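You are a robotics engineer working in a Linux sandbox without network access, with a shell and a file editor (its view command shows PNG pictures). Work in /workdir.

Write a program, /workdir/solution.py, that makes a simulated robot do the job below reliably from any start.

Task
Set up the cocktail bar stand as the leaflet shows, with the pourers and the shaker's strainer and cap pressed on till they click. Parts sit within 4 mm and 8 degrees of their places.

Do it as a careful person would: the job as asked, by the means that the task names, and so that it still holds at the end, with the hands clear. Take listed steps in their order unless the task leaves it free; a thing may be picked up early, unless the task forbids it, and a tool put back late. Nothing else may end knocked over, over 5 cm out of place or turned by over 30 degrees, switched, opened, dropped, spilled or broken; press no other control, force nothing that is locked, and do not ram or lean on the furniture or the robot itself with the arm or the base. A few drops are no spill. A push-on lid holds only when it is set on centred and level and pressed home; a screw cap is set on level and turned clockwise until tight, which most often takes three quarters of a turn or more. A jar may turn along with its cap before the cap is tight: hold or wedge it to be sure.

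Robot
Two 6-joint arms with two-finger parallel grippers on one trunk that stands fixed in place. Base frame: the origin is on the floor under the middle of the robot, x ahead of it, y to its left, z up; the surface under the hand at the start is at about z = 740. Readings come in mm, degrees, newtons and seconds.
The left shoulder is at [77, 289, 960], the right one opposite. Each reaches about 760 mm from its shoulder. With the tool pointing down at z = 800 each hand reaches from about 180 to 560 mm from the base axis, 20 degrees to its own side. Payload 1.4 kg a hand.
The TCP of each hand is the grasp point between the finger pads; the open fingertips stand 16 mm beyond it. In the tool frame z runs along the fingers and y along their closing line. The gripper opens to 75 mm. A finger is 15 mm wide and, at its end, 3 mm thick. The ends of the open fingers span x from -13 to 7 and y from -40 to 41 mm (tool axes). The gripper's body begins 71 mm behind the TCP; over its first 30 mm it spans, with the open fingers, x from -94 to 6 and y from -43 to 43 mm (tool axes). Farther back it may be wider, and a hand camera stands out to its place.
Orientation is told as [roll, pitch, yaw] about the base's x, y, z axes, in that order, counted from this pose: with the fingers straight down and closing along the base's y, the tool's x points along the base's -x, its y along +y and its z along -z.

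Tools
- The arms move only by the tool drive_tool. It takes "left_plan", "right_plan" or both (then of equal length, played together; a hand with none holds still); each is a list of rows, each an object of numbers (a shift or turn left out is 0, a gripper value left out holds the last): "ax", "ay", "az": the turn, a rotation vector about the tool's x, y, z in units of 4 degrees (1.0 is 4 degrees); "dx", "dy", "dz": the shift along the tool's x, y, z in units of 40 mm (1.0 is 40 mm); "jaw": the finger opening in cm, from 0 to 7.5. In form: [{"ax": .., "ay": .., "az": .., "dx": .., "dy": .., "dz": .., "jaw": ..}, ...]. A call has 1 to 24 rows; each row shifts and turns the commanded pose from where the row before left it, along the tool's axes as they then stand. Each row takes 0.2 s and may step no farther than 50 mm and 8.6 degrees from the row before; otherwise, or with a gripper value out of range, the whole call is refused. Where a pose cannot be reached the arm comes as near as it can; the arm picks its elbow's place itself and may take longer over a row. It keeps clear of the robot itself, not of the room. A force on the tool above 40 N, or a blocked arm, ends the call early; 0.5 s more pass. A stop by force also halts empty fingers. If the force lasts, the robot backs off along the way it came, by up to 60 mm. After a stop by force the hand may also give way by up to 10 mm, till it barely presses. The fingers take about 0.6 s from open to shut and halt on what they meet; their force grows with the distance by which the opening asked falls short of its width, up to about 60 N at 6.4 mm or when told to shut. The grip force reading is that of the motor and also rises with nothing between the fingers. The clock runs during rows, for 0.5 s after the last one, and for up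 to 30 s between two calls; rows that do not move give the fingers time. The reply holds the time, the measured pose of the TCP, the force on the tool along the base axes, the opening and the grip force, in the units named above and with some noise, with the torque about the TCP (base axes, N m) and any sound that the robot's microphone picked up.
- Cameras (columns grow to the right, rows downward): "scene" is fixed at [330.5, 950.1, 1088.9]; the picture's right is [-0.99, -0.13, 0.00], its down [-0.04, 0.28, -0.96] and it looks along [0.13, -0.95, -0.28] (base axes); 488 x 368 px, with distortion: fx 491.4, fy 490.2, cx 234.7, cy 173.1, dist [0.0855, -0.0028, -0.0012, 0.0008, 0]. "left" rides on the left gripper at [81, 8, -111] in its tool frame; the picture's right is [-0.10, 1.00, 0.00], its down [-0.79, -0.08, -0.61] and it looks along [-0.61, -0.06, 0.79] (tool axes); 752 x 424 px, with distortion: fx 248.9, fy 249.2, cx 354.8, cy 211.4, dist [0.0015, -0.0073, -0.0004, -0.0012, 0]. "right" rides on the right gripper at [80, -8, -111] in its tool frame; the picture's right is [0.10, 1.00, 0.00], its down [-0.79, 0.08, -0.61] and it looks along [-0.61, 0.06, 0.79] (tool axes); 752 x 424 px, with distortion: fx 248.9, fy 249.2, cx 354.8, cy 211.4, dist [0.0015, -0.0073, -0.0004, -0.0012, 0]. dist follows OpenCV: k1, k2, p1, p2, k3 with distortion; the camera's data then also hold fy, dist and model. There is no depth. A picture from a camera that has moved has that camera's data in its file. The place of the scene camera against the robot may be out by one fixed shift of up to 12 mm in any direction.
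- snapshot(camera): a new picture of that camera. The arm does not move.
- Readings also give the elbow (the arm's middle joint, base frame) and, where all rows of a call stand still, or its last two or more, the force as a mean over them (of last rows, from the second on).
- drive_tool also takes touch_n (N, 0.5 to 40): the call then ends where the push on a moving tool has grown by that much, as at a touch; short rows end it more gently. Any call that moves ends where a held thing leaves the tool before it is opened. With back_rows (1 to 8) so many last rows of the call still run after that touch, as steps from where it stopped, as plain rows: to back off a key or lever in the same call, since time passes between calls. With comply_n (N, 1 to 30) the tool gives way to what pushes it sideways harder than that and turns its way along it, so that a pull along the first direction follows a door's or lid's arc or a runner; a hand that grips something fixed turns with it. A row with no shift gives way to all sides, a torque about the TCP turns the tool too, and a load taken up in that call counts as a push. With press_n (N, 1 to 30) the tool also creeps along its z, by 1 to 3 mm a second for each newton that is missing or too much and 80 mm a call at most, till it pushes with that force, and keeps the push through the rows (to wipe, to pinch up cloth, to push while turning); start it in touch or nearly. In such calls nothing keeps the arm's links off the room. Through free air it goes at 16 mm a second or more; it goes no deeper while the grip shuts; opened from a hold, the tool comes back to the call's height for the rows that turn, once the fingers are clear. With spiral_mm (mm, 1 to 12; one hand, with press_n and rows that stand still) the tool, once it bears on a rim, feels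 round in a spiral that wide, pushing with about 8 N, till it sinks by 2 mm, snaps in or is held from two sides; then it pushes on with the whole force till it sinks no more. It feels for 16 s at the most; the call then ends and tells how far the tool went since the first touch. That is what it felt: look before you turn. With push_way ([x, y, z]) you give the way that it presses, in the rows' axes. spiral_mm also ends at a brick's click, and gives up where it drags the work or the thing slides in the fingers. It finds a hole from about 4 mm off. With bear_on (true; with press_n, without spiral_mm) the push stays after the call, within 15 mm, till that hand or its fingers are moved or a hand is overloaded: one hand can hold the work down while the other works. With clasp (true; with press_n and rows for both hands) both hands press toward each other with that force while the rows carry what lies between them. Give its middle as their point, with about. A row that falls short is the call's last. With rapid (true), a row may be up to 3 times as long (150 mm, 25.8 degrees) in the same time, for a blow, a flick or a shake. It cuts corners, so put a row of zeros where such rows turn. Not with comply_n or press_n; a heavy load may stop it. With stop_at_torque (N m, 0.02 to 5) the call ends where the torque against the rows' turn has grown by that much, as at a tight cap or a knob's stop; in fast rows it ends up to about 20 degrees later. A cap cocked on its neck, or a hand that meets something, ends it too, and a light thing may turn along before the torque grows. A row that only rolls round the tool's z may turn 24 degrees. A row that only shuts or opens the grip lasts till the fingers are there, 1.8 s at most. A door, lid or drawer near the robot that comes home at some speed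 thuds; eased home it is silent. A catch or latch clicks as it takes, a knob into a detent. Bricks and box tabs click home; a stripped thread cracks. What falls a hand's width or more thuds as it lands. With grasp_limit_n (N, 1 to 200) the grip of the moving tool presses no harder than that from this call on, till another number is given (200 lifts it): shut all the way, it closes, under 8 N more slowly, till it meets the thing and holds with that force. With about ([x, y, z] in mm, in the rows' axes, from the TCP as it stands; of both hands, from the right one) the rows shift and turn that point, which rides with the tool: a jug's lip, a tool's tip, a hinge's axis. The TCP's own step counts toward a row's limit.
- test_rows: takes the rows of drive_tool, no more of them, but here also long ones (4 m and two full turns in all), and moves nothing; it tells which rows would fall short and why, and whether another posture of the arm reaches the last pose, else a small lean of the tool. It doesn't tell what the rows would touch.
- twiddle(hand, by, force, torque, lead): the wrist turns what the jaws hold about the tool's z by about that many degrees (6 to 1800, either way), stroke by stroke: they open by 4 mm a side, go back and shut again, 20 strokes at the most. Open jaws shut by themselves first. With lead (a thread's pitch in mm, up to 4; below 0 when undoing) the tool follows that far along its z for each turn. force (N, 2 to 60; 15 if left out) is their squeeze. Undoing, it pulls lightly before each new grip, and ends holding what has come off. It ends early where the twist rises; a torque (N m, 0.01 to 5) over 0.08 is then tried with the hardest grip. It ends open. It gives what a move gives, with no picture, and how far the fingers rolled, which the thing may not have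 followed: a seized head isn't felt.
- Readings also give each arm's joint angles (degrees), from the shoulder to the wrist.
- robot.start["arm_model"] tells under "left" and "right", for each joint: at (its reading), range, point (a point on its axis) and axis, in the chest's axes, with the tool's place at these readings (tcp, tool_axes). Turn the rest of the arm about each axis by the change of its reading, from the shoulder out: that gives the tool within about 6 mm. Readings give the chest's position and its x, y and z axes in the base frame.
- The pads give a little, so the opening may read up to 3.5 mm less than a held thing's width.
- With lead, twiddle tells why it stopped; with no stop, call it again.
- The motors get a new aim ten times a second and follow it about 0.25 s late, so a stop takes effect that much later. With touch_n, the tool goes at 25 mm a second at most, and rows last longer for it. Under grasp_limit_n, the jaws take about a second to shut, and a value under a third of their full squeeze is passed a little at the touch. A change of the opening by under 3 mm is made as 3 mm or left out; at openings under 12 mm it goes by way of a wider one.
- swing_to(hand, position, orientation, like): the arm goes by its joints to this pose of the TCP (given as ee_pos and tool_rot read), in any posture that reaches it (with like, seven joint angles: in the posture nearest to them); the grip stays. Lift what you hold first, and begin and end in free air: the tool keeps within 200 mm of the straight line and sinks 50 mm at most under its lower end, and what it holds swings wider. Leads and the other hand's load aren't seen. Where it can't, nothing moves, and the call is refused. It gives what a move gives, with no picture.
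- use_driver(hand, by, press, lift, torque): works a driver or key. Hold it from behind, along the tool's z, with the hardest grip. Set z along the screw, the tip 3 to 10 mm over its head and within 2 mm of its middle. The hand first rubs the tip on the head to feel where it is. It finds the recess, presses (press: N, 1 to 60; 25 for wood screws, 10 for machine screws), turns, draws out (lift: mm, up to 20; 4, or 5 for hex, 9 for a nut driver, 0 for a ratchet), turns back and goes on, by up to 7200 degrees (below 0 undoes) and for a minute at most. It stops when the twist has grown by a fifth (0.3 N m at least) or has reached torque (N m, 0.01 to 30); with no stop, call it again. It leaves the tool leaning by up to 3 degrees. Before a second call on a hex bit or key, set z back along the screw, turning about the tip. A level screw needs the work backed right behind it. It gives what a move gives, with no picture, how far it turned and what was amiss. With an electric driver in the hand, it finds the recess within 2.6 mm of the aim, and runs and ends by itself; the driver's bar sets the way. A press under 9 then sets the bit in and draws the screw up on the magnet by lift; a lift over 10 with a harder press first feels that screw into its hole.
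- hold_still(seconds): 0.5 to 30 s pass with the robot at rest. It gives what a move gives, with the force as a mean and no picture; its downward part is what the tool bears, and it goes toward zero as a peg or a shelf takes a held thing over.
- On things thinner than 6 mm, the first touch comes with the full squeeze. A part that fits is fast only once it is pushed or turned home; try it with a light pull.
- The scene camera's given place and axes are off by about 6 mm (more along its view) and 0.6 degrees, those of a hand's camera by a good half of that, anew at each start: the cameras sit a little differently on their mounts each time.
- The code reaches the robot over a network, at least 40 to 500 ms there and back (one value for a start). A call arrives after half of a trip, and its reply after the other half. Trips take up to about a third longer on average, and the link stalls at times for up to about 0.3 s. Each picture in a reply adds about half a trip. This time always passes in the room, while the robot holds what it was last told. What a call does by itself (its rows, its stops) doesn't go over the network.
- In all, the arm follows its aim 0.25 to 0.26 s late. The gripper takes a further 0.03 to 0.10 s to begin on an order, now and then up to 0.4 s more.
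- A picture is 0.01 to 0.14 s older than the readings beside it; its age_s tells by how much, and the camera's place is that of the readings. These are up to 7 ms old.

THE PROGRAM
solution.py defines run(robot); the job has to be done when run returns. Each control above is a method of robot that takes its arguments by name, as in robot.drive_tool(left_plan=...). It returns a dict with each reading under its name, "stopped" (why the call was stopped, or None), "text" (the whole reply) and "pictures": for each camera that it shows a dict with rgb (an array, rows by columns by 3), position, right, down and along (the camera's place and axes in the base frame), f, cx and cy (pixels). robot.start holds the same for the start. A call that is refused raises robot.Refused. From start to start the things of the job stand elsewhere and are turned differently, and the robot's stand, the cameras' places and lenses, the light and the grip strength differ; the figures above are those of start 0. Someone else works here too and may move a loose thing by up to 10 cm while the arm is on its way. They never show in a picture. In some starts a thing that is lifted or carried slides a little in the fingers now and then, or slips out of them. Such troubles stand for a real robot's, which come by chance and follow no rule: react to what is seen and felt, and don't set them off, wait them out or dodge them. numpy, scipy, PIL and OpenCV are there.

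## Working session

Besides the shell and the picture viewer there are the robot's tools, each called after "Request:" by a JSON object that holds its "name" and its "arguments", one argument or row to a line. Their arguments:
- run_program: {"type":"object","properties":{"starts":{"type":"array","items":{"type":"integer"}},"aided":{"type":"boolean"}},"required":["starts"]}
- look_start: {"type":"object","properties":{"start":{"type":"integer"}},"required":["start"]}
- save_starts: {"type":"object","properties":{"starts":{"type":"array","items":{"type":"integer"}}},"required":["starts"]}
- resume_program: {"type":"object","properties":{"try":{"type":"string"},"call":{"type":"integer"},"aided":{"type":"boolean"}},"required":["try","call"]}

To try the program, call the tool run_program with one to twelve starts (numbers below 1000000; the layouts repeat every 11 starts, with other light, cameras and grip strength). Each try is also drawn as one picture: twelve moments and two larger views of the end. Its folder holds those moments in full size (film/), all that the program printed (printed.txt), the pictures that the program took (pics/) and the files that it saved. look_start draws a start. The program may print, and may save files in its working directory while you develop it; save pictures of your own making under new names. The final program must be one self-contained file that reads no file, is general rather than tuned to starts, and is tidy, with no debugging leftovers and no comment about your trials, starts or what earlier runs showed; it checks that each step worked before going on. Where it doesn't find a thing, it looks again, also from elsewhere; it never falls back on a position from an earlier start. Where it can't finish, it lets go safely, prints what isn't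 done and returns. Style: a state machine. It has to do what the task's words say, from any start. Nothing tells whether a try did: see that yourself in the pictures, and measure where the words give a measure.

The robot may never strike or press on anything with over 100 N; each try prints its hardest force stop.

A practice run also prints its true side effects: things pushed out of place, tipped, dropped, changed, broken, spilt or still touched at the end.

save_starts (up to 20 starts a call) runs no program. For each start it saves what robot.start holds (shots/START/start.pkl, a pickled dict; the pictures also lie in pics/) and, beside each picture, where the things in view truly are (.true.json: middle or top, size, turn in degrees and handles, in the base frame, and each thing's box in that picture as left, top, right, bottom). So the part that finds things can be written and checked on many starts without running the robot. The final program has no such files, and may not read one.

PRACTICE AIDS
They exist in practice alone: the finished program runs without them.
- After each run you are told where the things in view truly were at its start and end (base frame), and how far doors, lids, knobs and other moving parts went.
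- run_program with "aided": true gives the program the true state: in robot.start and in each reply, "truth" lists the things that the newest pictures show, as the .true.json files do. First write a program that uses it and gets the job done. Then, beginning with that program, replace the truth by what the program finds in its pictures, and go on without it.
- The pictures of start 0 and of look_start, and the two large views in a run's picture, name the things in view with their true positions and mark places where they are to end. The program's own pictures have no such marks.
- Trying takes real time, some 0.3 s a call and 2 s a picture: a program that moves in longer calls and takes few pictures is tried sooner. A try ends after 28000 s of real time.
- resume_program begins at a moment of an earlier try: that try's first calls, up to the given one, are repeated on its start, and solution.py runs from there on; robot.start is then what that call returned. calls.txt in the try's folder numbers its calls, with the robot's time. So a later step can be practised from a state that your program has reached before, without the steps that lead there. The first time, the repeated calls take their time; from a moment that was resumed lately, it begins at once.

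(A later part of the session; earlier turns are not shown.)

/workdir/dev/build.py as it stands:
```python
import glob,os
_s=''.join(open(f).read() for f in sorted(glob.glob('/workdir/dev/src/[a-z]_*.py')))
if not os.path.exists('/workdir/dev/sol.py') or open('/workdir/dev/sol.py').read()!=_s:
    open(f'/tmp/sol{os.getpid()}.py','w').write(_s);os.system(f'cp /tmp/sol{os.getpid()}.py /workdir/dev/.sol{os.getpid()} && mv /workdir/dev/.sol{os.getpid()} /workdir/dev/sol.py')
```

```bash
cd /workdir/dev; cat src/i_world.py; head -12 ../runs/038_start5/calls.txt | cut -c1-400; sed -n 271,285p ../runs/038_start10/printed.txt
```

```text
# ---------------------------------------------------------------- what the robot knows of the table

# Tool poses of the left arm (x, y, z, yaw, lean), high above all parts; the right arm's are their mirror images.
PARK = (230, 540, 990, 20, 10)
FIRST_LOOKS = [(420, 520, 960, -20, 12), (560, 230, 965, -25, 25), (440, 300, 950, -75, 0), (440, 120, 960, -10, 12),
               (400, 40, 960, 45, 20), (270, 60, 970, -20, 0), (330, 200, 990, -20, 35), (280, 300, 950, -60, -10)]
OPEN_HAND = hand_balls(75)


def own_pose(side, x, y, z, yaw, lean):
    return np.array([x, SIGN[side] * y, z], float), tool_axes(SIGN[side] * np.radians(yaw), np.radians(lean))


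class Part:
    """A part that has been found. `seat` names the step whose place it has taken, and `done` says that it needs no more."""

    def __init__(self, kind, body):
        self.kind, self.body, self.seat, self.done = kind, body, None, False


class World:
    def __init__(self, robot):
        self.stand = Board(STAND_SIZE, STAND_HOLES, STAND_RINGS)
        self.calibration = Calibration(robot.start, self.stand)
        self.arms = [Arm(robot, side, self.calibration) for side in SIGN]
        self.fixtures, self.parts, self.lost, self.strayed, self.lenses = [], [], [], set(), {}
        self.rack = self.leaflet = self.active = self.area = None

    def solids(self, but=None):
        return self.fixtures + [part.body for part in self.parts if part is not but]

    def seated(self, name):
        return next((part for part in self.parts if part.seat == name), None)

    def obstacles(self, but=None):
        return self.solids(but) + [PLATFORM] + ARM_POSTS

    def clicks(self):
        return sum(arm.clicks for arm in self.arms)

    def use(self, arm):
        """Only one arm is over the table at a time."""
        if self.active not in (None, arm):
            self.park()
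        self.active = arm

    def park(self):
        self.travel(self.active, *own_pose(self.active.side, *PARK), jaw=75)

    def travel(self, arm, tcp, axes, part=None, held=None, jaw=None):
        """Go to a pose by a clear way. `held` is `part` in the tool's frame."""
        self.use(arm)
        balls = hand_balls(min(arm.opening, jaw or 75))
        if held is not None:
            balls = np.vstack([balls, held.balls()])
        arm.follow(find_path(arm, arm.joints_for(tcp, axes), self.obstacles(part), balls, held), 40 if held is None else 24, jaw)

    # ------------------------------------------------------------ looking

    def fit_stand(self, view, but=None, held=None):
        """How the stand, with the parts that are seated on it, lies in a view."""
        riders = [part.body for part in self.parts if part.seat and part is not but]
        others = [solid for solid in self.solids(but)[1:] if solid not in riders]
        if held is not None:
            others.append(held.carried(*self.calibration.tool(view.side, view.joints)))
        return self.calibration.fit_stand(view, riders, others)

    def move_stand(self, x, y, yaw):
        origin, axes = self.stand.origin, self.stand.axes
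        self.stand.put(x, y, yaw)
        for part in self.parts:
            if part.seat:
                part.body = part.body.moved(self.stand.axes @ axes.T, self.stand.origin - origin, origin)

    def follow_stand(self, views, but=None, held=None):
        """Move the stand, with its parts, if the views show it clearly better elsewhere. Tells whether they do."""
        def fits():
            return np.array([np.r_[twist, found] for twist, _, found in (self.fit_stand(view, but, held) for view in views)])

        origin, level, yaw = self.stand.origin, self.stand.origin[2], self.stand.yaw
        before, grid = fits()[:, 6].mean(), floor_grid([(middle - 300, middle + 300) for middle in origin[:2]])
        self.move_stand(*place_board(Board(STAND_SIZE, STAND_HOLES, STAND_RINGS), grid, overhead(views, grid, [(level, None)])[level, None],
                                     norm((grid - origin)[..., :2]) < 120, yaw + np.radians(np.arange(-21, 22, 1.5))))
        rough = fits()
        twist = np.average(rough[:, :6], axis=0, weights=rough[:, 6] ** 3 + 1e-9)
        self.move_stand(*(self.stand.origin + twist[3:])[:2], self.stand.yaw + twist[2])
        moved = fits()[:, 6].mean() > 1.2 * before + .06 and norm(self.stand.origin - origin) + 150 * abs(self.stand.yaw - yaw) > 6
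        say('    follow stand', moved, round(before, 2), fits()[:, 6].mean().round(2), self.stand.origin - origin, round(57.3 * (self.stand.yaw - yaw), 1))  #dbg
        if not moved:
            self.move_stand(*origin[:2], yaw)
        return moved

    def viewpoints(self, targets, count, earlier=(), distances=(190, 280), height=30, sides=None):
        """Arms and tool poses that together show the target points best, given the earlier views."""
        choices = []
        for arm in self.arms:
            aim = targets[RNG.integers(len(targets), size=1500)]
            yaw = np.arctan2(*(aim - arm_base(arm.side)).T[1::-1]) + RNG.uniform(-1.9, 1.9, len(aim))
            axes = tool_axes(yaw, RNG.uniform(-.2, .8, len(aim)))
            eye = aim - RNG.uniform(*distances, (len(aim), 1)) * (axes @ unit(np.array([-.27, 0, 1])))
            place, mount = self.calibration.mount[arm.side]
            tcp = eye - axes @ place
            joints = arm.joints_for(tcp, axes)
            good = np.flatnonzero((joint_room(joints) > 4) & (tcp[:, 2] > TABLE + height) & (sides is None or sides(eye)))[:250]
            gaps, heights = clearance(self.obstacles(), arm.side, joints[good], tcp[good], axes[good], OPEN_HAND)
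            good = good[(gaps > 30) & (heights > height)]
            good = good[~hidden_by(self.solids(), eye[good], aim[good] + 32 * unit(eye - aim)[good])]
            for k in good:
                lens = self.lenses[arm.side]
                lens.eye, lens.axes = eye[k], axes[k] @ mount
                choices.append((arm, tcp[k], axes[k], eye[k], view_weight(lens, targets)))
        if not choices:
            return []
        eyes, weights = np.array([choice[3] for choice in choices]), np.array([choice[4] for choice in choices])
        cover = sum((view_weight(view, targets) for view in earlier), np.full(len(targets), .5))
        worth, chosen = np.array([1 + .2 * (choice[0] is self.active) for choice in choices]), []
        for _ in range(count):
            best = (worth * (1 / cover - 1 / (cover + weights)).sum(1)).argmax()
            chosen.append(choices[best][:3])
            cover = cover + weights[best]
            worth *= np.minimum(norm(eyes - eyes[best]) / 120, 1)
        return sorted(chosen, key=lambda choice: (choice[0] is not self.active, choice[0].side, choice[1][1] * -SIGN[choice[0].side]))

    def look_at(self, targets, count, **options):
        views = []
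        for arm, tcp, axes in self.viewpoints(targets, count, **options):
            with contextlib.suppress(OutOfReach):
                self.travel(arm, tcp, axes, jaw=75)
                views.append(arm.look())
        return views

    def calibrate(self, views):
        """Learn from each view that shows the stand, beginning with those that show it best."""
        def shown(view):
            points = self.stand.edges(view.eye)[0]
            return (view.shows(points) / norm(points - view.eye)).sum()

        rest = sorted(views, key=shown, reverse=True)
        for _ in range(2):
            for view in list(rest):
                self.calibration.pose_view(view)
                twist, information, found = self.fit_stand(view)
                if found > .4:
                    self.calibration.add(view, twist, information)
                    self.calibration.update(3 if len(self.calibration.sightings[view.side]) < 3 else 1)
                    rest.remove(view)
                view.cache.clear()
        self.calibration.update()
        for view in views:
            self.calibration.pose_view(view)

    def survey(self, scatter):
        """Learn the arms' errors, and find the stand, the rack, the leaflet and the parts."""
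        views = []
        self.use(self.arms[1])
        for arm in self.arms:
            arm.rest()
        for arm in self.arms:
            for pose in FIRST_LOOKS + scatter * RNG.uniform(-1, 1, np.shape(FIRST_LOOKS)) * [1, 2, 0, .5, .2]:
                self.travel(arm, *own_pose(arm.side, *pose), jaw=75)
                views.append(arm.look())
            self.calibration.fit_mount(views[-len(FIRST_LOOKS):])
            for view in views[-len(FIRST_LOOKS):]:
                view.mask_hand(*self.calibration.mount[arm.side])
                self.calibration.pose_view(view)
            self.lenses[arm.side] = copy.copy(views[-1])
        self.calibration.guess_stand(views)
        self.calibrate(views)
        if min(map(len, self.calibration.sightings.values())) < 3:
            raise Trouble('the stand was not found')
        self.rack, self.leaflet = find_rack(views, self.stand), find_leaflet(views, self.stand)
        self.fixtures = [self.stand, self.rack, self.leaflet, *find_bystanders(views, self.stand)]
        x, y, _ = self.stand.origin
        self.area = (x - 330, 800), (y - 620, y + 620)
        more = self.look_at(self.free_cells(self.area, 24), 14, earlier=views, distances=(280, 350), height=165)
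        self.calibrate(more)
        self.find([Posture(kind, kind.lies) for kind in KINDS.values()], views + more, self.area, 1.5)
        self.lost = [(kind, None) for kind in KINDS.values() if self.missing(kind)]

    def lose(self, part):
        """The part is not where it was thought to be."""
        self.parts.remove(part)
        self.lost.append((part.kind, part.body.middle))
        self.strayed.add(part.kind)

    def search(self, kind, near):
        """Look for a missing part, however it rests: near where it last was, and then all over the table."""
        areas, views, missing = [(self.area, 14)], [], self.missing(kind)
        if near is not None:
            areas[:0] = [([(middle - reach, middle + reach) for middle in near[:2]], count) for reach, count in ((130, 5), (270, 7))]
        postures = [Posture(kind, lying, board, .9 if kind in self.strayed else .4)
                    for board in (None, self.stand, self.rack) for lying in (False, True)
                    if lying or kind.shape.stands or not (board or kind.lies)]
        for area, count in areas:
            cells = self.free_cells(area, 24)
            if len(cells) and self.missing(kind) >= max(missing, 1):
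                height = 165 if kind.floor > TABLE else 110
                views += self.look_at(cells, count, earlier=views, distances=(height + 90, height + 170), height=height)
                for view in views[-count:]: keep(view, 'search_' + kind.name, area=area)  #dbg
                self.find(postures, views, area, np.inf)

    def free_cells(self, area, step):
        """Points just over the table in front of the leaflet."""
        cells = np.mgrid[slice(*area[0], step), slice(*area[1], step), TABLE + 15:TABLE + 16].reshape(3, -1).T
        reach = np.min([norm(cells - arm_base(side)) for side in SIGN], axis=0)
        return cells[(reach < 740) & (self.leaflet.local(cells)[:, 2] > 10 - 200 * (np.abs(self.leaflet.local(cells)[:, 1]) > 220))]

    def missing(self, kind):
        return kind.count - sum(part.kind is kind for part in self.parts)

    def has_room(self, kind, body):
        """Whether a part can be there without being inside something else. The leaflet's pale border mimics a lying stirrer."""
        balls, (_, sideways, ahead) = body.balls()[:, :3], self.leaflet.local(body.middle)
        solids = [solid for solid in self.solids() if body.lies or kind.floor == TABLE or solid is not self.rack]
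        return ((ahead > 28 * (kind.shape is STIRRER) or abs(sideways) > 220)
                and all(solid.distance(balls).min() > -3 and body.distance(solid.middle) > 0 for solid in solids))

    def look_closely(self, kind, body):
        views = []
        for distances in ((180, 270), (260, 400)):
            if len(views) < 3:
                views += self.look_at(body.at(kind.heights[-1:]), 3 - len(views), distances=distances, height=110)
        return views

    def find(self, postures, views, area, trusted):
        """Add the missing parts that the views show. One that scores less than `trusted` must be borne out by close views."""
        candidates, refuted = find_parts(views, postures, area, self.solids()), []
        while candidates:
            score, kind, body = candidates.pop(0)
            if score < .35 or not self.missing(kind) or refuted.count(kind) > 2 or not self.has_room(kind, body):
                continue
            say('  candidate', kind.name, body.middle, body.axis, round(score, 2), truth(kind, body))  #dbg
            if score < trusted:
                rivals = [other for other in candidates if other[1] is kind and norm(other[2].middle - body.middle) < kind.shape.length / 2 + 10]
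                candidates = [other for other in candidates if not any(other is rival for rival in rivals)]
                close = self.look_closely(kind, body)
                bodies = [body] + [other[2] for other in rivals[:8] if other[0] > .6 * score and self.has_room(*other[1:])]
                score, body = max((confirm(close, kind, body, self.solids()) for body in bodies), key=lambda fit: fit[0])
                say('  confirmed', round(score, 2), body.middle, body.axis, truth(kind, body))  #dbg
            if score > .33 and self.has_room(kind, body):
                self.parts.append(Part(kind, find_label(views, body, self.solids()) if kind.shape is BOTTLE else body))
            else:
                refuted.append(kind)
1 0.8 s swing_to
2 1.7 s swing_to
3 3.3 s drive_tool
4 6.4 s drive_tool
5 6.5 s snapshot
6 9.3 s drive_tool
7 9.5 s snapshot
8 12.2 s drive_tool
9 12.4 s snapshot
10 15.4 s drive_tool
11 15.5 s snapshot
12 18.3 s drive_tool
CRASH Traceback (most recent call last):
  File "/workdir/dev/x7.py", line 13, in run
    try: state=state()
               ~~~~~^^
  File "/workdir/dev/sol.py", line 2100, in lift
    self.look_in_hand(True)
    ~~~~~~~~~~~~~~~~~^^^^^^
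  File "/workdir/dev/sol.py", line 2092, in look_in_hand
    held = refit_held(self.world, self.part, self.grip.held, view, hanging * (1.15 if self.misjudged else 1.5))
  File "/workdir/dev/sol.py", line 1710, in refit_held
    say('  SLID', round(slid[0] / score, 2), slid[1].middle - body.middle)  #dbg
                        ~~~~~~~~^~~~~~~
ZeroDivisionError: float division by zero

green pourer: float division by zero
```

```bash
cd /workdir/dev; head -8 ../runs/038_start5/printed.txt | cut -c1-600; sed -n 12,60p ../runs/038_start5/calls.txt | tr '\n' ';' | cut -c1-1500; echo; cat src/a_kin.py; cat src/j_handle.py
```

```text
[0 0s] survey
   ! call 47 drive_tool {'right hand out of reach, approached as far as the arm can': "row 10 (row 10: the arm would meet the robot's body; short by 17.0 mm and 3.0 degrees)"}
TROUBLE the stand: it found no way there; nothing moved
[48 73s] survey
TROUBLE the stand: it found no way there; nothing moved
[50 74s] survey
TROUBLE the stand: it found no way there; nothing moved
[52 75s] survey
12 18.3 s drive_tool;13 18.4 s snapshot;14 21.6 s drive_tool;15 21.7 s snapshot;16 23.9 s drive_tool;17 24.0 s snapshot;18 27.2 s drive_tool;19 27.3 s snapshot;20 31.0 s drive_tool;21 33.2 s drive_tool;22 33.4 s snapshot;23 36.2 s drive_tool;24 36.3 s snapshot;25 39.1 s drive_tool;26 39.2 s snapshot;27 42.4 s drive_tool;28 42.5 s snapshot;29 45.3 s drive_tool;30 45.5 s snapshot;31 48.6 s drive_tool;32 48.8 s snapshot;33 50.9 s drive_tool;34 51.2 s snapshot;35 54.1 s drive_tool;36 54.3 s snapshot;37 60.1 s drive_tool;38 60.2 s snapshot;39 62.2 s drive_tool;40 62.3 s snapshot;41 65.3 s drive_tool;42 65.4 s snapshot;43 67.6 s drive_tool;44 67.7 s snapshot;45 70.5 s drive_tool;46 70.6 s snapshot;47 73.4 s drive_tool;48 74.4 s swing_to;49 75.4 s swing_to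;50 76.4 s swing_to;51 77.4 s swing_to;52 78.5 s swing_to;53 79.5 s swing_to;54 80.5 s swing_to;55 81.5 s swing_to;56 82.7 s swing_to;57 83.7 s swing_to;58 84.8 s swing_to;59 85.8 s swing_to;60 86.7 s swing_to;

import contextlib
import copy
import itertools

import cv2
import numpy as np
from scipy.spatial import ConvexHull
from scipy.spatial.transform import Rotation

cv2.setNumThreads(1)
RNG = np.random.default_rng(0)
UP = np.array([0., 0., 1.])

# ---------------------------------------------------------------- the arms' geometry (mm, radians)

SIGN = {'left': 1, 'right': -1}
UPPER_ARM, FOREARM, FOREARM_BEND, WRIST = 264., 252.26, np.radians(13.76), 74.
WRIST_TO_TCP = np.array([44., 0., 166.3])
JOINT_LOW = np.radians([-148, -88, 2, -88, -88, -118])
JOINT_HIGH = np.radians([148, 118, 175, 88, 88, 118])
FINGERS_DOWN = np.diag([-1., 1., -1.])


def unit(v):
    return v / np.maximum(np.linalg.norm(v, axis=-1, keepdims=True), 1e-9)


def norm(v):
    return np.linalg.norm(v, axis=-1)


def dot(a, b):
    return (a * b).sum(-1)


def wrap(angle):
    return (angle + np.pi) % (2 * np.pi) - np.pi


def heading(angle):
    return np.stack([np.cos(angle), np.sin(angle), 0 * angle], -1)


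def turn(vector):
    return Rotation.from_rotvec(vector).as_matrix()


def turn_of(matrix):
    return Rotation.from_matrix(matrix).as_rotvec()


def apply(matrices, vectors):
    return np.einsum('...ij,...j->...i', matrices, vectors)


def tool_axes(yaw, lean):
    """The tool closing level, its fingers leaning from straight down toward the heading `yaw`."""
    ahead, lean = heading(np.asarray(yaw, float)), np.asarray(lean, float)[..., None]
    z = np.sin(lean) * ahead - np.cos(lean) * UP
    y = np.cross(UP, ahead) + 0 * z
    return np.stack([np.cross(y, z), y, z], -1)


def arm_base(side):
    return np.array([60., 300. * SIGN[side], 960.])


def forward(side, q):
    """TCP, tool axes and the places of elbow, forearm end and wrist motor for joint angles q[..., 6]."""
    out = heading(q[..., 0])
    across = np.cross(UP, out)
    a = np.moveaxis(q, -1, 0)[..., None]

    def way(pitch):
        return np.sin(pitch) * out + np.cos(pitch) * UP

    pitch = a[1] + a[2] + a[3]
    elbow = arm_base(side) + 20 * out + UPPER_ARM * way(a[1])
    forearm = elbow + FOREARM * way(a[1] + a[2] - FOREARM_BEND)
    wrist = forearm + WRIST * way(pitch)
    z = np.cos(a[4]) * way(pitch) + np.sin(a[4]) * across
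    y = np.cos(a[5]) * (np.cos(a[4]) * across - np.sin(a[4]) * way(pitch)) + np.sin(a[5]) * way(pitch - np.pi / 2)
    axes = np.stack([np.cross(y, z), y, z], -1)
    return wrist + axes @ WRIST_TO_TCP, axes, np.stack([elbow, forearm, wrist + 65 * way(pitch - np.pi / 2)], -2)


def inverse(side, tcp, axes):
    """Joint angles for tool poses; NaN where they are out of reach."""
    wrist = tcp - axes @ WRIST_TO_TCP - arm_base(side)
    azimuth = np.arctan2(wrist[..., 1], wrist[..., 0])
    out = heading(azimuth)
    across = np.cross(UP, out)
    y, z = axes[..., 1], axes[..., 2]
    swing = np.arcsin(np.clip(dot(z, across), -1, 1))
    pitch = np.arctan2(dot(z, out), z[..., 2]) % (2 * np.pi)
    r = dot(wrist, out) - 20 - WRIST * np.sin(pitch)
    h = wrist[..., 2] - WRIST * np.cos(pitch)
    cos = (r * r + h * h - UPPER_ARM ** 2 - FOREARM ** 2) / (2 * UPPER_ARM * FOREARM)
    bend = np.arccos(np.where(np.abs(cos) <= 1, cos, np.nan))
    shoulder = np.arctan2(r, h) - np.arctan2(FOREARM * np.sin(bend), UPPER_ARM + FOREARM * cos)
    s, c = np.sin(pitch)[..., None], np.cos(pitch)[..., None]
    level = np.cos(swing)[..., None] * across - np.sin(swing)[..., None] * (s * out + c * UP)
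    roll = np.arctan2(dot(y, s * UP - c * out), dot(y, level))
    elbow = bend + FOREARM_BEND
    return np.stack([azimuth, shoulder, elbow, pitch - shoulder - elbow, swing, roll], -1)


def joint_room(q):
    """Degrees to the nearest joint limit, or thirds of the mm left to reach out; negative when out of reach."""
    stretch = (UPPER_ARM + FOREARM) * (np.cos(.1) - np.cos((q[..., 2] - FOREARM_BEND) / 2)) / 3
    return np.nan_to_num(np.minimum(np.degrees(np.minimum(q - JOINT_LOW, JOINT_HIGH - q).min(-1)), stretch), nan=-99.)


def gravity_torque(side, q):
    """Rough torque of the arm's own weight on each joint, N m."""
    tcp, axes, links = forward(side, q[..., None, :] + 1e-4 * np.eye(7, 6))
    height = 1.1 * links[..., 0, 2] + .95 * links[..., 1, 2] + 1.2 * (tcp + axes @ [-38., 0., -120.])[..., 2]
    return 9.81e-3 * (height[..., 6:] - height[..., :6]) / 1e-4


# ---------------------------------------------------------------- close looks

PADS = np.array([-3., 0., 7.])


def spot_check(world, part, view, slack):
    """The resting part as a close view shows it; None unless it is there within `slack` mm."""
    seen, _, found = sight(view, part.kind, part.body, world.solids(part), resting_spread(part.body))
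    height = part.kind.heights[-1]
    return seen if found and norm(seen.at(height) - part.body.at(height)) < slack else None


def from_hand(arm, view):
    """The same picture, posed in the tool's frame."""
    view = view.like(view.rgb)
    view.eye, view.axes = arm.calibration.mount[arm.side]
    return view


def refit_held(world, part, held, view, proof):
    """Where a part sits in the hand, in the tool's frame. It is taken to have slid if that fits `proof` times as well."""
    arm, solids = world.active, world.solids(part)
    own, (tcp, axes) = from_hand(arm, view), arm.calibration.tool(arm.side, view.joints)
    masked = copy.copy(own)
    masked.free, masked.cache = view.free, {}

    def hidden(points):
        return behind_hand(view.opening, own.eye, points) | hidden_by(solids, view.eye, tcp + points @ axes.T)

    def fit(start, spread):
        body, _, found = fit_body(own, start, spread, PADS, hidden)
        return found * (.15 + max(masked.colour_fill(body, part.kind.colour, 1), 0)), body

    # One picture tells little of the distance from the camera, so that is kept.
    ray, down = unit((held.middle - own.eye) * [1, 0, 1]), np.r_[0, 0, 0, unit(-axes[2] * [1, 0, 1])]
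    spread = spread_along(np.column_stack([np.cross([0, 1, 0], ray), [0, 1, 0], ray]), [.01, .05, .02], [1.4, .5, .3])
    score, body = fit(held, spread)
    say('    in hand', round(score, 3))  #dbg
    if proof:
        slid = max((fit(held.moved(shift=slide * down[3:]), spread + 4 * np.outer(down, down)) for slide in range(-15, 36, 5) if slide),
                   key=lambda fit: fit[0])
        if slid[0] > proof * score:
            say('  SLID', round(slid[0] / score, 2), slid[1].middle - body.middle)  #dbg
            body = slid[1]
    return body


def tip_stations(world, arm, part, held, axes):
    """Three places of the TCP, apart from each other, where the camera sees a held pin's tip against the bare stand."""
    stand, eye = world.stand, axes @ arm.calibration.mount[arm.side][0]
    rays = unit(held.at([0, -8, 12, 24]) @ axes.T - eye)
    along, back = np.mgrid[-150:151:10, 40:101:15].reshape(2, -1, 1)
    tcp = stand.origin - 62 * stand.axes[:, 0] + along * stand.axes[:, 1] - back * rays[0] - axes @ held.foot
    axes = np.array([axes] * len(tcp))
    joints = arm.joints_for(tcp, axes)
    good = joint_room(joints) > 1.5
    tcp, back, eyes = tcp[good], back[good, 0], tcp[good] + eye
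    gaps, _ = clearance(world.obstacles(part), arm.side, joints[good], tcp, axes[good], np.vstack([hand_balls(arm.opening), held.balls()]))
    grounds = eyes[:, None] + rays * ((stand.origin[2] - eyes[:, 2:]) / rays[:, 2])[..., None]
    clutter = hidden_by(world.solids(part)[1:], np.repeat(eyes, len(rays), axis=0), grounds.reshape(-1, 3), 8).reshape(-1, len(rays))
    costs = (clutter | ~stand.under(grounds)).sum(1) + (18 - gaps).clip(0) - back / 60 + norm(tcp - arm.pose[0]) / 120
    stations = []
    while len(stations) < 3 and (costs < 12).any():
        stations.append(tcp[costs.argmin()])
        costs = costs + 99 * (norm(grounds[:, 0] - grounds[costs.argmin(), 0]) < 9)
    return sorted(stations, key=lambda station: station[1])


def refit_tip(arm, held, views):
    """A held pin, swung about its head to where its rod ends. The rod must show bright against the dark stand."""
    eye, length = arm.calibration.mount[arm.side][0], (PADS - held.foot) @ held.axis
    head, width = held.at(length), held.shape.radius_at(20) + 1.4
    side = unit(np.cross(held.axis, eye - head))
    heights, offsets = np.mgrid[-34:46:.5, -12:12:.2]
    places = held.at(heights) + (offsets * (1 - heights / length))[..., None] * side

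    def ridge(view):
        left, middle, right = (cv2.blur(np.log(sample(view.contrast(), view.project(places + shift * side))[..., 0] + .05), (5, 3))
                               for shift in (-width, 0, width))
        return (middle - np.maximum(left, right)).clip(-.05, .25)

    total = np.cumsum(np.median([ridge(from_hand(arm, view)) for view in views], axis=0), axis=0)
    ends = np.arange(16, len(total) - 44)
    score = (total[ends + 44] - total[ends]) / 44 + (total[ends + 16] - 2 * total[ends] + total[ends - 16]) / 16
    score -= .03 * np.hypot(heights[ends] / 12, offsets[ends] / 6)
    row, column = np.unravel_index(score.argmax(), score.shape)
    say('    tip score', round(score.max(), 2))  #dbg
    if score.max() < .06:
        return held
    ray = unit(places[ends[row], column] - eye)
    nearest = (head - eye) @ ray
    tip = eye + ray * (nearest + np.sqrt(max(length ** 2 + nearest ** 2 - norm(head - eye) ** 2, 0)))
    return held.moved(turn(np.cross(held.axis, unit(head - tip))), 0, head)


def sight_label(world, part):
    """The bottle, facing as close views of its label's edges show."""
    body = part.body
    outs = heading(np.array([-LABEL_REACH, LABEL_REACH])) @ body.axes.T

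    def sides(eyes):
        toward = unit(eyes - body.middle)
        return (toward @ outs.T).max(1) > .8 * np.sqrt(1 - (toward @ body.axis) ** 2).clip(.55)

    views = world.look_at(body.at(LABEL_HEIGHTS.mean()) + body.shape.radius * outs, 2, distances=(170, 260), height=70, sides=sides)
    for view in views:
        seen = spot_check(world, part, view, 10) or body
        view.eye = view.eye + body.middle - seen.middle
        say('    label view', ang(find_label([view], body, world.solids(part), 4).axes @ body.axes.T))  #dbg
    return find_label(views, body, world.solids(part), 4) if views else body


def find_place(world, part, spot, held, view):
    """The body that the held part will be in its socket, where this view shows that."""
    twist, _, found = world.fit_stand(view, part, held)
    shift = (twist[3:] + np.cross(twist[:3], spot.body.foot - world.stand.origin)) * (found > .15)
    say('    stand', shift, round(found, 2))  #dbg
    if found < .3 and world.follow_stand([view], part, held):
        raise Trouble('the stand has been moved')
    if spot.rim:
        rim = spot.rim.moved(shift=shift)
        others = [held.carried(*world.calibration.tool(view.side, view.joints))]
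        others += [solid for solid in world.solids(part) if solid is not spot.rim]
        top = rim.at(rim.shape.length)
        seen, _, found = fit_body(view, rim, spread_along(np.eye(3), [.005] * 3, [1.2, 1.2, .2]), top,
                                  lambda points: hidden_by(others, view.eye, points), (2, 1.2))
        say('    rim', seen.at(rim.shape.length) - top, round(found, 2))  #dbg
        shift = shift + (seen.at(rim.shape.length) - top) * (found > .2)
    return spot.body.moved(shift=shift)


def square_up(world, view):
    """Pose a view anew, so that it shows the stand in its known place."""
    twist, _, found = world.fit_stand(view)
    if found > .2:
        back = turn(-twist[:3])
        view.eye, view.axes = world.stand.origin + back @ (view.eye - world.stand.origin - twist[3:]), back @ view.axes
    return found > .2
```

```bash
cd /workdir/dev; ls ../runs/038_start5 ../runs/038_start5/film; cat dv.py | head -40; python3 - <<'E'
import cv2
im=cv2.imread('/workdir/runs/038_start5/film.png');print(im.shape)
h=im.shape[0];c=im[int(h*.55):];cv2.imwrite('/workdir/v/a.jpg',cv2.resize(c,None,fx=1300/c.shape[1],fy=1300/c.shape[1],interpolation=cv2.INTER_AREA))
E
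```

```text
../runs/038_start5:
calls.txt
film
film.png
pics
printed.txt
solution.py
truthlog.pkl

../runs/038_start5/film:
00_0s.png
01_6s.png
02_18s.png
03_24s.png
04_36s.png
05_42s.png
06_54s.png
07_60s.png
08_70s.png
09_76s.png
10_86s.png
11_89s.png
import sys,os,pickle,time; sys.path.insert(0,'/workdir/dev'); exec(open('/workdir/dev/build.py').read())
from sol import *
import sol
from du import grid,jpg,srun,snaps,mount
np.set_printoptions(precision=2,suppress=True,linewidth=170)
def draw(v,pts,col=(0,255,255),k=3,box=None,im=None):
    u=v.project(pts)
    if box is None: box=np.r_[u.min(0)-12,u.max(0)+12].astype(int).clip(0,[751,423,752,424])
    if im is None: im=cv2.resize(v.rgb[box[1]:box[3],box[0]:box[2]],None,fx=k,fy=k,interpolation=cv2.INTER_CUBIC)
    for p in (u-box[:2]+.5)*k-.5: cv2.circle(im,tuple((p*8).round().astype(int).tolist()),6,col,-1,8,3)
    return im
def up(im): return np.ascontiguousarray(im[::-1,::-1])
def oldviews(run):
    V=[]
    for s in snaps(run):
        if s['cam']=='scene': continue
        Rm,tm=mount(s['side']);R=s['Rc']@Rm.T
        v=View(s['pic'],s['side'],inverse(s['side'],s['pc']-R@tm,R),s['w']);v.eye,v.axes=s['pc'],s['Rc'];v.cq=s['cq'];v.truth=s['r'].get('truth');v.tag=s['tag']
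        v.mask_hand(tm,Rm);v.learn_wood();V.append(v)
    return V
def calibrated(run,i,verbose=False,n=99):
    start=pickle.load(open(f'/workdir/shots/{i}/start.pkl','rb'));stand=Board(STAND_SIZE,STAND_HOLES,STAND_RINGS);C=Calibration(start,stand)
    V=[]
    for s in snaps(run)[:n]:
        if s['cam']=='scene': continue
        tm,Rm=C.told_mount[s['side']];R=s['Rc']@Rm.T
        V.append(mkview(C,s))
    for side in SIGN: assert C.fit_mount([v for v in V if v.side==side][:10])
    for v in V: v.mask_hand(*C.mount[v.side])
    C.guess_stand(V)
    if verbose: print('guess',C.prior[:3])
    def seen(v): C.pose_view(v);p=stand.edges(v.eye)[0];return (v.shows(p)/norm(p-v.eye)).sum()
    todo=sorted(V,key=seen,reverse=True)
    for _ in range(2):
        rest=[]
        for v in todo:
            v.dbg=None
            if C.sight_stand(v): C.update(3 if len(C.sightings[v.side])<3 else 1);v.ok=True
            else: rest.append(v);v.ok=False
            v.cache={}
(1000, 1280, 3)
```

View /workdir/v/a.jpg

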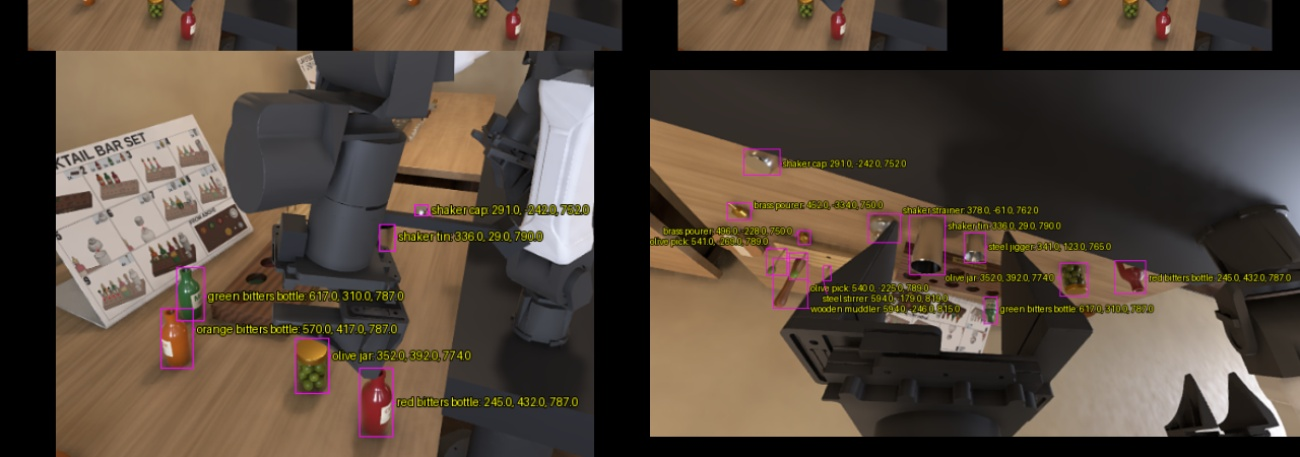

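```bash
cd /workdir/dev; ls ../runs/038_start5/pics | tail -6; tail -c 700 $(ls ../runs/038_start5/pics/*right.json | tail -1); grep -h "robot's body\|would meet" ../runs/0*/printed.txt | cut -c1-230 | sort | uniq -c | sort -rn | head -20; cat src/b_shapes.py
```

```text
053_right.json
053_right.png
055_right.json
055_right.png
058_right.json
058_right.png
{"position": [380.1, -105.4, 987.8], "right": [-0.892, 0.4515, -0.0234], "down": [0.1714, 0.3857, 0.9066], "along": [0.4183, 0.8046, -0.4214], "f": 248.9, "cx": 354.8, "cy": 211.4, "fy": 249.2, "dist": [0.0015, -0.0073, -0.0004, -0.0012, 0], "model": "radial", "age_s": 0.025}      1 [ 180.  -276.3  776.9] 1 right hand would fall short: row 2 (row 2: the arm would meet the robot's body; short by 101.0 mm and 0.0 degrees; no clear posture reaches the last pose from here; it does with the tool turned by [-10.0, 
      1    ! call 71 drive_tool {'right hand out of reach, approached as far as the arm can': 'row 4 (row 4: the arm would meet the other arm; short by 8.0 mm and 3.0 degrees)'}
      1    ! call 70 drive_tool {'right hand out of reach, approached as far as the arm can': "row 3 (row 3: the arm would meet the robot's body; short by 4.0 mm and 0.0 degrees)"}
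      1    ! call 57 drive_tool {'right hand out of reach, approached as far as the arm can': "row 1 (row 1: the arm would meet the robot's body; short by 18.0 mm and 2.0 degrees)"}
      1    ! call 55 drive_tool {'right hand out of reach, approached as far as the arm can': "row 1 (row 1: the arm would meet the robot's body; short by 29.0 mm and 2.0 degrees)"}
      1    ! call 53 drive_tool {'right hand out of reach, approached as far as the arm can': "row 3 (row 3: the arm would meet the robot's body; short by 23.0 mm and 3.0 degrees)"}
      1    ! call 53 drive_tool {'right hand out of reach, approached as far as the arm can': "row 2 (row 2: the arm would meet the robot's body; short by 34.0 mm and 4.0 degrees)"}
      1    ! call 53 drive_tool {'right hand out of reach, approached as far as the arm can': "row 1 (row 1: the arm would meet the robot's body; short by 15.0 mm and 1.0 degrees)"}
      1    ! call 51 drive_tool {'right hand out of reach, approached as far as the arm can': "row 1 (row 1: the arm would meet the robot's body; short by 11.0 mm and 1.0 degrees)"}
      1    ! call 49 drive_tool {'right hand out of reach, approached as far as the arm can': "row 15 (row 15: the arm would meet the robot's body; short by 16.0 mm and 1.0 degrees)"}
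      1    ! call 47 drive_tool {'right hand out of reach, approached as far as the arm can': "row 5 (row 5: the arm would meet the robot's body; short by 11.0 mm and 4.0 degrees)"}
      1    ! call 47 drive_tool {'right hand out of reach, approached as far as the arm can': "row 10 (row 10: the arm would meet the robot's body; short by 17.0 mm and 3.0 degrees)"}
      1    ! call 141 drive_tool {'left hand out of reach, approached as far as the arm can': "row 17 (row 17: the arm would meet the robot's body; short by 9.0 mm and 0.0 degrees)"}
      1    ! call 110 drive_tool {'right hand out of reach, approached as far as the arm can': "row 5 (row 5: the arm would meet the robot's body; short by 32.0 mm and 2.0 degrees)"}


# ---------------------------------------------------------------- the things (mm)

TABLE = 740.


class Board:
    """A wooden block with round holes; its origin is the middle of its top, x to its back."""

    def __init__(self, size, holes, rings=()):
        self.half, self.thickness, self.holes, self.rings = np.array(size[:2]) / 2, size[2], holes, rings
        self.origin, self.axes, self.yaw, self.reach = np.zeros(3), np.eye(3), 0., norm(np.r_[self.half, self.thickness])

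    @property
    def middle(self):
        return self.origin

    def put(self, x, y, yaw, floor=TABLE):
        self.origin, self.axes, self.yaw = np.array([x, y, floor + self.thickness]), turn(yaw * UP), yaw
        return self

    def under(self, points):
        return (np.abs(self.local(points)[..., :2]) < self.half).all(-1)

    def local(self, points):
        return (points - self.origin) @ self.axes

    def hole(self, name):
        return self.origin + self.axes @ [*self.holes[name][:2], 0.]

    def distance(self, points):
        outside = np.abs(self.local(points) + [0, 0, self.thickness / 2]) - [*self.half, self.thickness / 2]
        return norm(np.maximum(outside, 0)) + np.minimum(outside.max(-1), 0)

    def edges(self, eye):
        """Points on the edges that can be seen from `eye`, and the edges' directions."""
        points, ways = [], []
        for u, v, radius in (*self.holes.values(), *self.rings):
            out = heading(np.linspace(0, 2 * np.pi, int(8 + 1.3 * radius), endpoint=False))
            points.append([u, v, 0] + radius * out)
            ways.append(np.cross(UP, out))
        for k, sign in ((0, 1), (0, -1), (1, 1), (1, -1)):
            way = np.eye(3)[1 - k]
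            line = sign * self.half[k] * np.eye(3)[k] + np.arange(5 - self.half[1 - k], self.half[1 - k], 10)[:, None] * way
            facing = sign * self.local(eye)[k] > self.half[k] + 20
            for drop in (0, self.thickness)[:1 + facing]:
                points.append(line - drop * UP)
                ways.append(way + 0 * line)
        return self.origin + np.vstack(points) @ self.axes.T, np.vstack(ways) @ self.axes.T


PICK_HOLES = {f'pick {k + 1}': (-39.8, 136.7 - 34.17 * k, 2.25) for k in range(4)}
STAND_SIZE = (150, 320, 30)
STAND_HOLES = {'orange': (36, 122.8, 20.45), 'green': (36, 58.6, 20.45), 'red': (36, -5.6, 20.45),
               'muddler': (38, -59.8, 12.2), 'tin': (34, -119.8, 24.5), 'jar': (-38, -23.5, 24.5),
               'jigger': (-42, -125.8, 16.6), 'stirrer': (-39.8, -77.9, 3.), **PICK_HOLES}
COLLAR_WIDTH, COLLAR_HEIGHT = 3.15, 2.
STAND_RINGS = [(u, v, radius + COLLAR_WIDTH) for u, v, radius in STAND_HOLES.values() if radius < 5]
RACK_SIZE = (92, 240, 24)
RACK_HOLES = dict(enumerate([(25.5, -80, 12.2), (25.5, -13.5, 3.), (25.5, 95.5, 2.25), (25.5, 48, 2.25), (-26, -56, 2.25),
                             (-26, -100, 2.25), (-26, 95.5, 5.7), (-26, 43.5, 5.7), (-26, -8, 5.7)]))
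LEAFLET_SIZE, LEAFLET_LEAN = (300, 420, 20), np.radians(28)

# A finger in tool axes: its back edge (x, z), and its thickness at the front face (z, y).
FINGER_FRONT = 6.
FINGER_BACK = np.array([(-5, 16), (-8.5, 12), (-14, 6), (-19, 0), (-26, -8), (-32.5, -16), (-40, -23), (-85, -71)])
FINGER_THICKNESS = np.array([(16, 2.5), (8, 4), (0, 5.4), (-10, 7.1), (-22, 11.8), (-48, 22.5), (-56, 25), (-71, 25)])


def finger_back(z):
    return np.interp(-z, -FINGER_BACK[:, 1], FINGER_BACK[:, 0])


def finger_thickness(z):
    return np.interp(-z, -FINGER_THICKNESS[:, 0], FINGER_THICKNESS[:, 1])


def finger_edges(opening):
    """The open fingers' outline as the hand's camera sees it, in tool axes."""
    points, ways = [], []
    for sign in (1, -1):
        gap = opening / 2
        low, high = np.arange(14., -22, -2), np.arange(14., -46, -2)
        lines = [np.c_[finger_back(low), sign * (gap + .05 * np.maximum(-low, 0)), low],
                 np.c_[FINGER_FRONT + 0 * high, sign * (gap + finger_thickness(high)), high]]
        lines += [np.array([[FINGER_FRONT, sign * (gap + y), 16.] for y in np.linspace(.9, 1.6, 8)]),
                  np.array([[x, sign * gap, 16.] for x in (4, 2, 0, -2, -4)])]
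        points += lines
        ways += [unit(np.gradient(line, axis=0)) for line in lines]
    return np.vstack(points), np.vstack(ways)


def hand_outline(opening):
    """Convex pieces of the hand (corners in tool axes) that hide the room from its camera."""
    pieces = [np.array([(x, y, z) for x in (8, -94) for y in (-44, 44) for z in (-64, -110)], float)]
    for sign in (1, -1):
        for heights in ((16, 0, -16), (-16, -40, -71)):
            pieces.append(np.array([(x, sign * (opening / 2 + y), z) for z in heights
                                    for x in (FINGER_FRONT, finger_back(z)) for y in (0, finger_thickness(z))]))
        pieces.append(np.array([(x, sign * (opening / 2 + y), z) for x in (8, -40) for y in (-36, 27) for z in (-56, -71)]))
    return pieces


def behind_hand(opening, eye, points, margin=.6):
    """Which of the points the hand hides from `eye`, all in tool axes."""
    hidden = np.zeros(len(points), bool)
    for piece in hand_outline(opening):
        faces = ConvexHull(piece).equations
        start, end = faces[:, :3] @ eye + faces[:, 3] - margin, points @ faces[:, :3].T + faces[:, 3] - margin
        crossing = start / (start - end + 1e-9)
        enter, leave = np.where(start > 0, crossing, 0).max(1), np.where(end > 0, crossing, 1).min(1)
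        hidden |= (enter < leave) & ~((start > 0) & (end > 0)).any(1)
    return hidden


def hand_balls(*openings):
    """Balls (x, y, z, radius) in tool axes that fill the fingers at each opening, the gripper's body and the camera."""
    balls, faces = [], [(sign, opening / 2) for sign in (1, -1) for opening in openings]
    for z in (14.7, 9, 3, -4, -12, -22, -34, -47, -60):
        radius = finger_thickness(z) / 2
        count = int((FINGER_FRONT - finger_back(z)) / max(6, 2 * radius)) + 2
        balls += [(x, sign * (face + radius), z, radius) for sign, face in faces
                  for x in np.linspace(FINGER_FRONT - radius, finger_back(z) + radius, count)]
    balls += [(-94, sign * (face + 10), -66, 12) for sign, face in faces]
    balls += [(x, y, -82, 17) for x in (-8, -44, -80) for y in (-30, 0, 30)]
    balls += [(-44, 0, z, 32) for z in (-115, -145, -175)] + [(x, 0, -121, 10) for x in range(0, 71, 14)]
    balls += [(88, y, -120.5, 14) for y in (-7, 7)]
    return np.array(balls, float)


def arc(height, radius, half_length, half_width, first, last):
    """Profile points (height, radius) on an ellipse, by angle from its bottom."""
    angles = np.radians(np.linspace(first, last, int(abs(last - first) / 7.5) + 1))
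    return list(zip(height - half_length * np.cos(angles), radius + half_width * np.sin(angles)))


class Shape:
    """A turned part: its profile as (height, radius) from the foot up, and the circles that show on it."""

    def __init__(self, profile, rings=()):
        self.profile, self.rings = np.array(profile, float), rings
        self.length, self.radius = self.profile.max(0)
        self.stands = bool(self.profile[0, 1] > 10)
        steps = np.diff(self.profile, axis=0)
        counts = np.ceil(norm(steps) / 2).astype(int)
        self.samples = np.vstack([start + step * (np.arange(n)[:, None] + .5) / n
                                  for start, step, n in zip(self.profile, steps, counts)])
        self.slopes = np.repeat(unit(steps), counts, axis=0)

    def radius_at(self, height):
        return np.interp(height, *self.profile.T)


class Body:
    """A shape with its foot at `foot`, standing along `axis` and facing `front`."""

    def __init__(self, shape, foot, axis=UP, front=(-1., .01, .01)):
        self.shape, self.foot, self.axis = shape, np.array(foot, float), np.array(axis, float)
        side = unit(np.cross(self.axis, front))
        self.front = np.cross(side, self.axis)
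        self.axes = np.column_stack([self.front, side, self.axis])
        self.middle, self.reach = self.at(shape.length / 2), np.hypot(shape.length / 2, shape.radius)
        self.lies = bool(self.axis[2] < .7)

    def at(self, height):
        return self.foot + np.asarray(height, float)[..., None] * self.axis

    def moved(self, rotation=np.eye(3), shift=0., pivot=0.):
        return Body(self.shape, rotation @ (self.foot - pivot) + pivot + shift, rotation @ self.axis, rotation @ self.front)

    def twisted(self, twist, pivot):
        return self.moved(turn(twist[:3]), twist[3:], pivot)

    def seen_from(self, tcp, axes):
        """The same body, told in a tool's frame."""
        return self.moved(axes.T, -tcp, tcp)

    def carried(self, tcp, axes):
        """A body that is told in a tool's frame, as it is in the room."""
        return self.moved(axes, tcp)

    def balls(self):
        """Small balls (x, y, z, radius) that line the surface."""
        balls = []
        for height in np.linspace(2, self.shape.length - 2, int(self.shape.length / 14) + 2):
            radius = max(self.shape.radius_at(height + np.array([-4, 0, 4])).max() - 2, 0)
            out = heading(np.linspace(0, 2 * np.pi, int(radius / 2.5) + (4 if radius > 1 else 1), endpoint=False))
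            balls.append(np.c_[self.at(height) + radius * out @ self.axes.T, 2 + 0 * out[:, 0]])
        return np.vstack(balls)

    def distance(self, points):
        height = (points - self.foot) @ self.axis
        out = norm(points - self.at(height))
        inner = height.clip(0, self.shape.length)
        sideways, endways = out - self.shape.radius_at(inner), np.abs(height - self.shape.length / 2) - self.shape.length / 2
        return np.hypot(sideways.clip(0), endways.clip(0)) + np.maximum(sideways, endways).clip(None, 0)

    def edges(self, eye):
        """Points on the outline seen from `eye` and on the rings, with the edges' directions."""
        level = (eye - self.foot) @ self.axis
        toward = eye - self.at(level)
        away, toward = norm(toward), unit(toward)
        side = np.cross(self.axis, toward)
        (height, radius), (rise, flare) = self.shape.samples.T, self.shape.slopes.T
        cos = (radius - flare / np.maximum(rise, 1e-6) * (height - level)) / max(away, 1e-6)
        rim = np.abs(cos) < 1
        points, ways = [], []
        for sign in (1, -1):
            out = cos[rim, None] * toward + sign * np.sqrt(1 - cos[rim, None] ** 2) * side
            points.append(self.at(height[rim]) + radius[rim, None] * out)
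            ways.append(unit(np.cross(rise[rim, None] * out - flare[rim, None] * self.axis, points[-1] - eye)))
        for height, radius in self.shape.rings:
            angle = np.linspace(0, 2 * np.pi, int(8 + 2.5 * radius), endpoint=False)[:, None]
            out = np.cos(angle) * toward + np.sin(angle) * side
            points.append(self.at(height) + radius * out)
            ways.append(np.cross(self.axis, out))
        points, ways = np.vstack(points), np.vstack(ways)
        seen = ~hidden_by([self], eye, points, -.25)
        return points[seen], ways[seen]


def hidden_by(solids, eye, points, margin=.7):
    """Which of the points lie behind one of the solids."""
    hidden = np.zeros(len(points), bool)
    way = unit(eye - points)
    for solid in solids:
        middle, reach, limit = solid.middle, solid.reach + 1, -1. if isinstance(solid, Board) else margin
        nearest = dot(middle - points, way)
        near = ~hidden & (nearest > -reach) & (norm(points + nearest[:, None] * way - middle) < reach)
        if near.any():
            first = np.maximum(nearest[near] - reach, 0)[:, None]
            steps = first + (nearest[near, None] + reach - first) * np.linspace(.1, 1, 40) ** 1.5
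            hidden[near] = solid.distance(points[near, None] + steps[..., None] * way[near, None]).min(1) < limit
    return hidden


BOTTLE = Shape([(0, 19.8), *arc(54, 0, 23, 19.8, 90, 150), (76, 8.9), (79, 8.7), (87.4, 8.7), (88.4, 9.7), (94, 9.7), (95, 9)],
               [(0, 19.8), (95, 6), (94.3, 9.7)])
LABEL_HEIGHTS, GLASS_HEIGHTS, LABEL_REACH = np.arange(26, 53, 2), (17, 19, 58, 60, 62), np.radians(72)
JAR = Shape([(0, 23.8), (54.3, 23.8), (56.6, 23.2), (66.5, 23.2), (67.5, 22.4)], [(0, 23.8), (56.6, 23.2), (67, 22.4)])
JIGGER = Shape([(0, 15.6), (20, 16.3), (49.7, 21)], [(0, 15.6), (49.7, 21)])
TIN = Shape([(0, 23.8), (99.6, 27.7)], [(0, 23.8), (99.6, 26.2)])
STRAINER = Shape([(0, 29.9), *arc(11, 10, 19, 19.9, 90, 165), (31, 14), (45, 14)], [(0, 29.9), (31, 14), (45, 14)])
CAP = Shape([(0, 17), (21.8, 17), (24, 15)], [(0, 17), (24, 15)])
POURER = Shape([(0, 4.8), (11.2, 5), (11.3, 9.8), (23, 9.8), (29.5, 3.2), (45, 1.9)],
               [(0, 4.8), (11.2, 5), (11.3, 9.8), (23, 9.8), (45, 1.9)])
MUDDLER = Shape([(0, 12), (25, 12), (50, 8), (80, 7.2), (100, 8.6), (125, 11), (132, 11), (138, 9.5), (142, 6.5)],
                [(0, 12), (142, 6.5)])
STIRRER = Shape([(0, 1), (2, 2.5), (133, 2.5), *arc(141, 0, 8, 8, 22.5, 180)])
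PICK = Shape([(0, .2), (6, 1.6), (69.5, 1.6), *arc(80, 0, 10.5, 7, 15, 180)])

# Colours as the two contrasts with the table's colour (see View.contrast), and their spreads.
COLOURS = {'red': (1.2, .27, .4, .25), 'orange': (.75, .65, .22, .22), 'green': (-.85, 0, .35, .3),
           'brass': (.2, .62, .15, .18), 'olive': (-.35, .42, .2, .2), 'walnut': (.45, .36, .14, .14),
           'steel': (-.18, -.26, .09, .14), 'paper': (-.2, -.35, .1, .15), 'pine': (-.04, .16, .06, .08)}


class Kind:
    """A kind of part: its shape, the heights on it that show its colour, and the score of a sure find."""

    def __init__(self, name, shape, colour, heights, sure, count=1, floor=TABLE, lies=False, rim=0):
        self.name, self.shape, self.colour, self.heights, self.sure = name, shape, colour, heights, sure
        self.count, self.floor, self.lies, self.rim = count, floor, lies, rim

    def resting(self, lying, floor, yaw=0.):
        """The part on a floor, over the origin: upright, or on its side with its top toward the heading `yaw`."""
        if not lying:
            return Body(self.shape, floor * UP)
        height, radius = self.shape.profile.T
        slopes = np.linspace(-.4, .4, 81)
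        lifts = (radius + slopes[:, None] * (.45 * self.shape.length - height)).max(1)
        slope = slopes[lifts.argmin()]
        axis = unit(heading(np.float64(yaw)) + slope * UP)
        foot = (floor + lifts.min()) * UP - .45 * self.shape.length * axis
        return Body(self.shape, foot - (foot + np.mean(self.heights) * axis) * [1, 1, 0], axis)


RACK_FLOOR = 744.
KINDS = {kind.name: kind for kind in (
    *(Kind(colour, BOTTLE, colour, (20, 62, 82), .25) for colour in ('orange', 'green', 'red')),
    Kind('jar', JAR, 'brass', (58, 68), .3),
    Kind('tin', TIN, 'steel', (100,), .25, rim=27),
    Kind('strainer', STRAINER, 'steel', (30, 45), .22, rim=14),
    Kind('jigger', JIGGER, 'steel', (50,), .28, rim=20.5),
    Kind('cap', CAP, 'steel', (24,), .25, rim=14.5),
    Kind('muddler', MUDDLER, 'walnut', (45, 90, 132), .25, floor=RACK_FLOOR),
    Kind('stirrer', STIRRER, 'steel', (141,), .2, floor=RACK_FLOOR),
    Kind('pick', PICK, 'olive', (79,), .14, count=4, floor=RACK_FLOOR),
    Kind('pourer', POURER, 'brass', (18,), .14, count=3, lies=True))}
```

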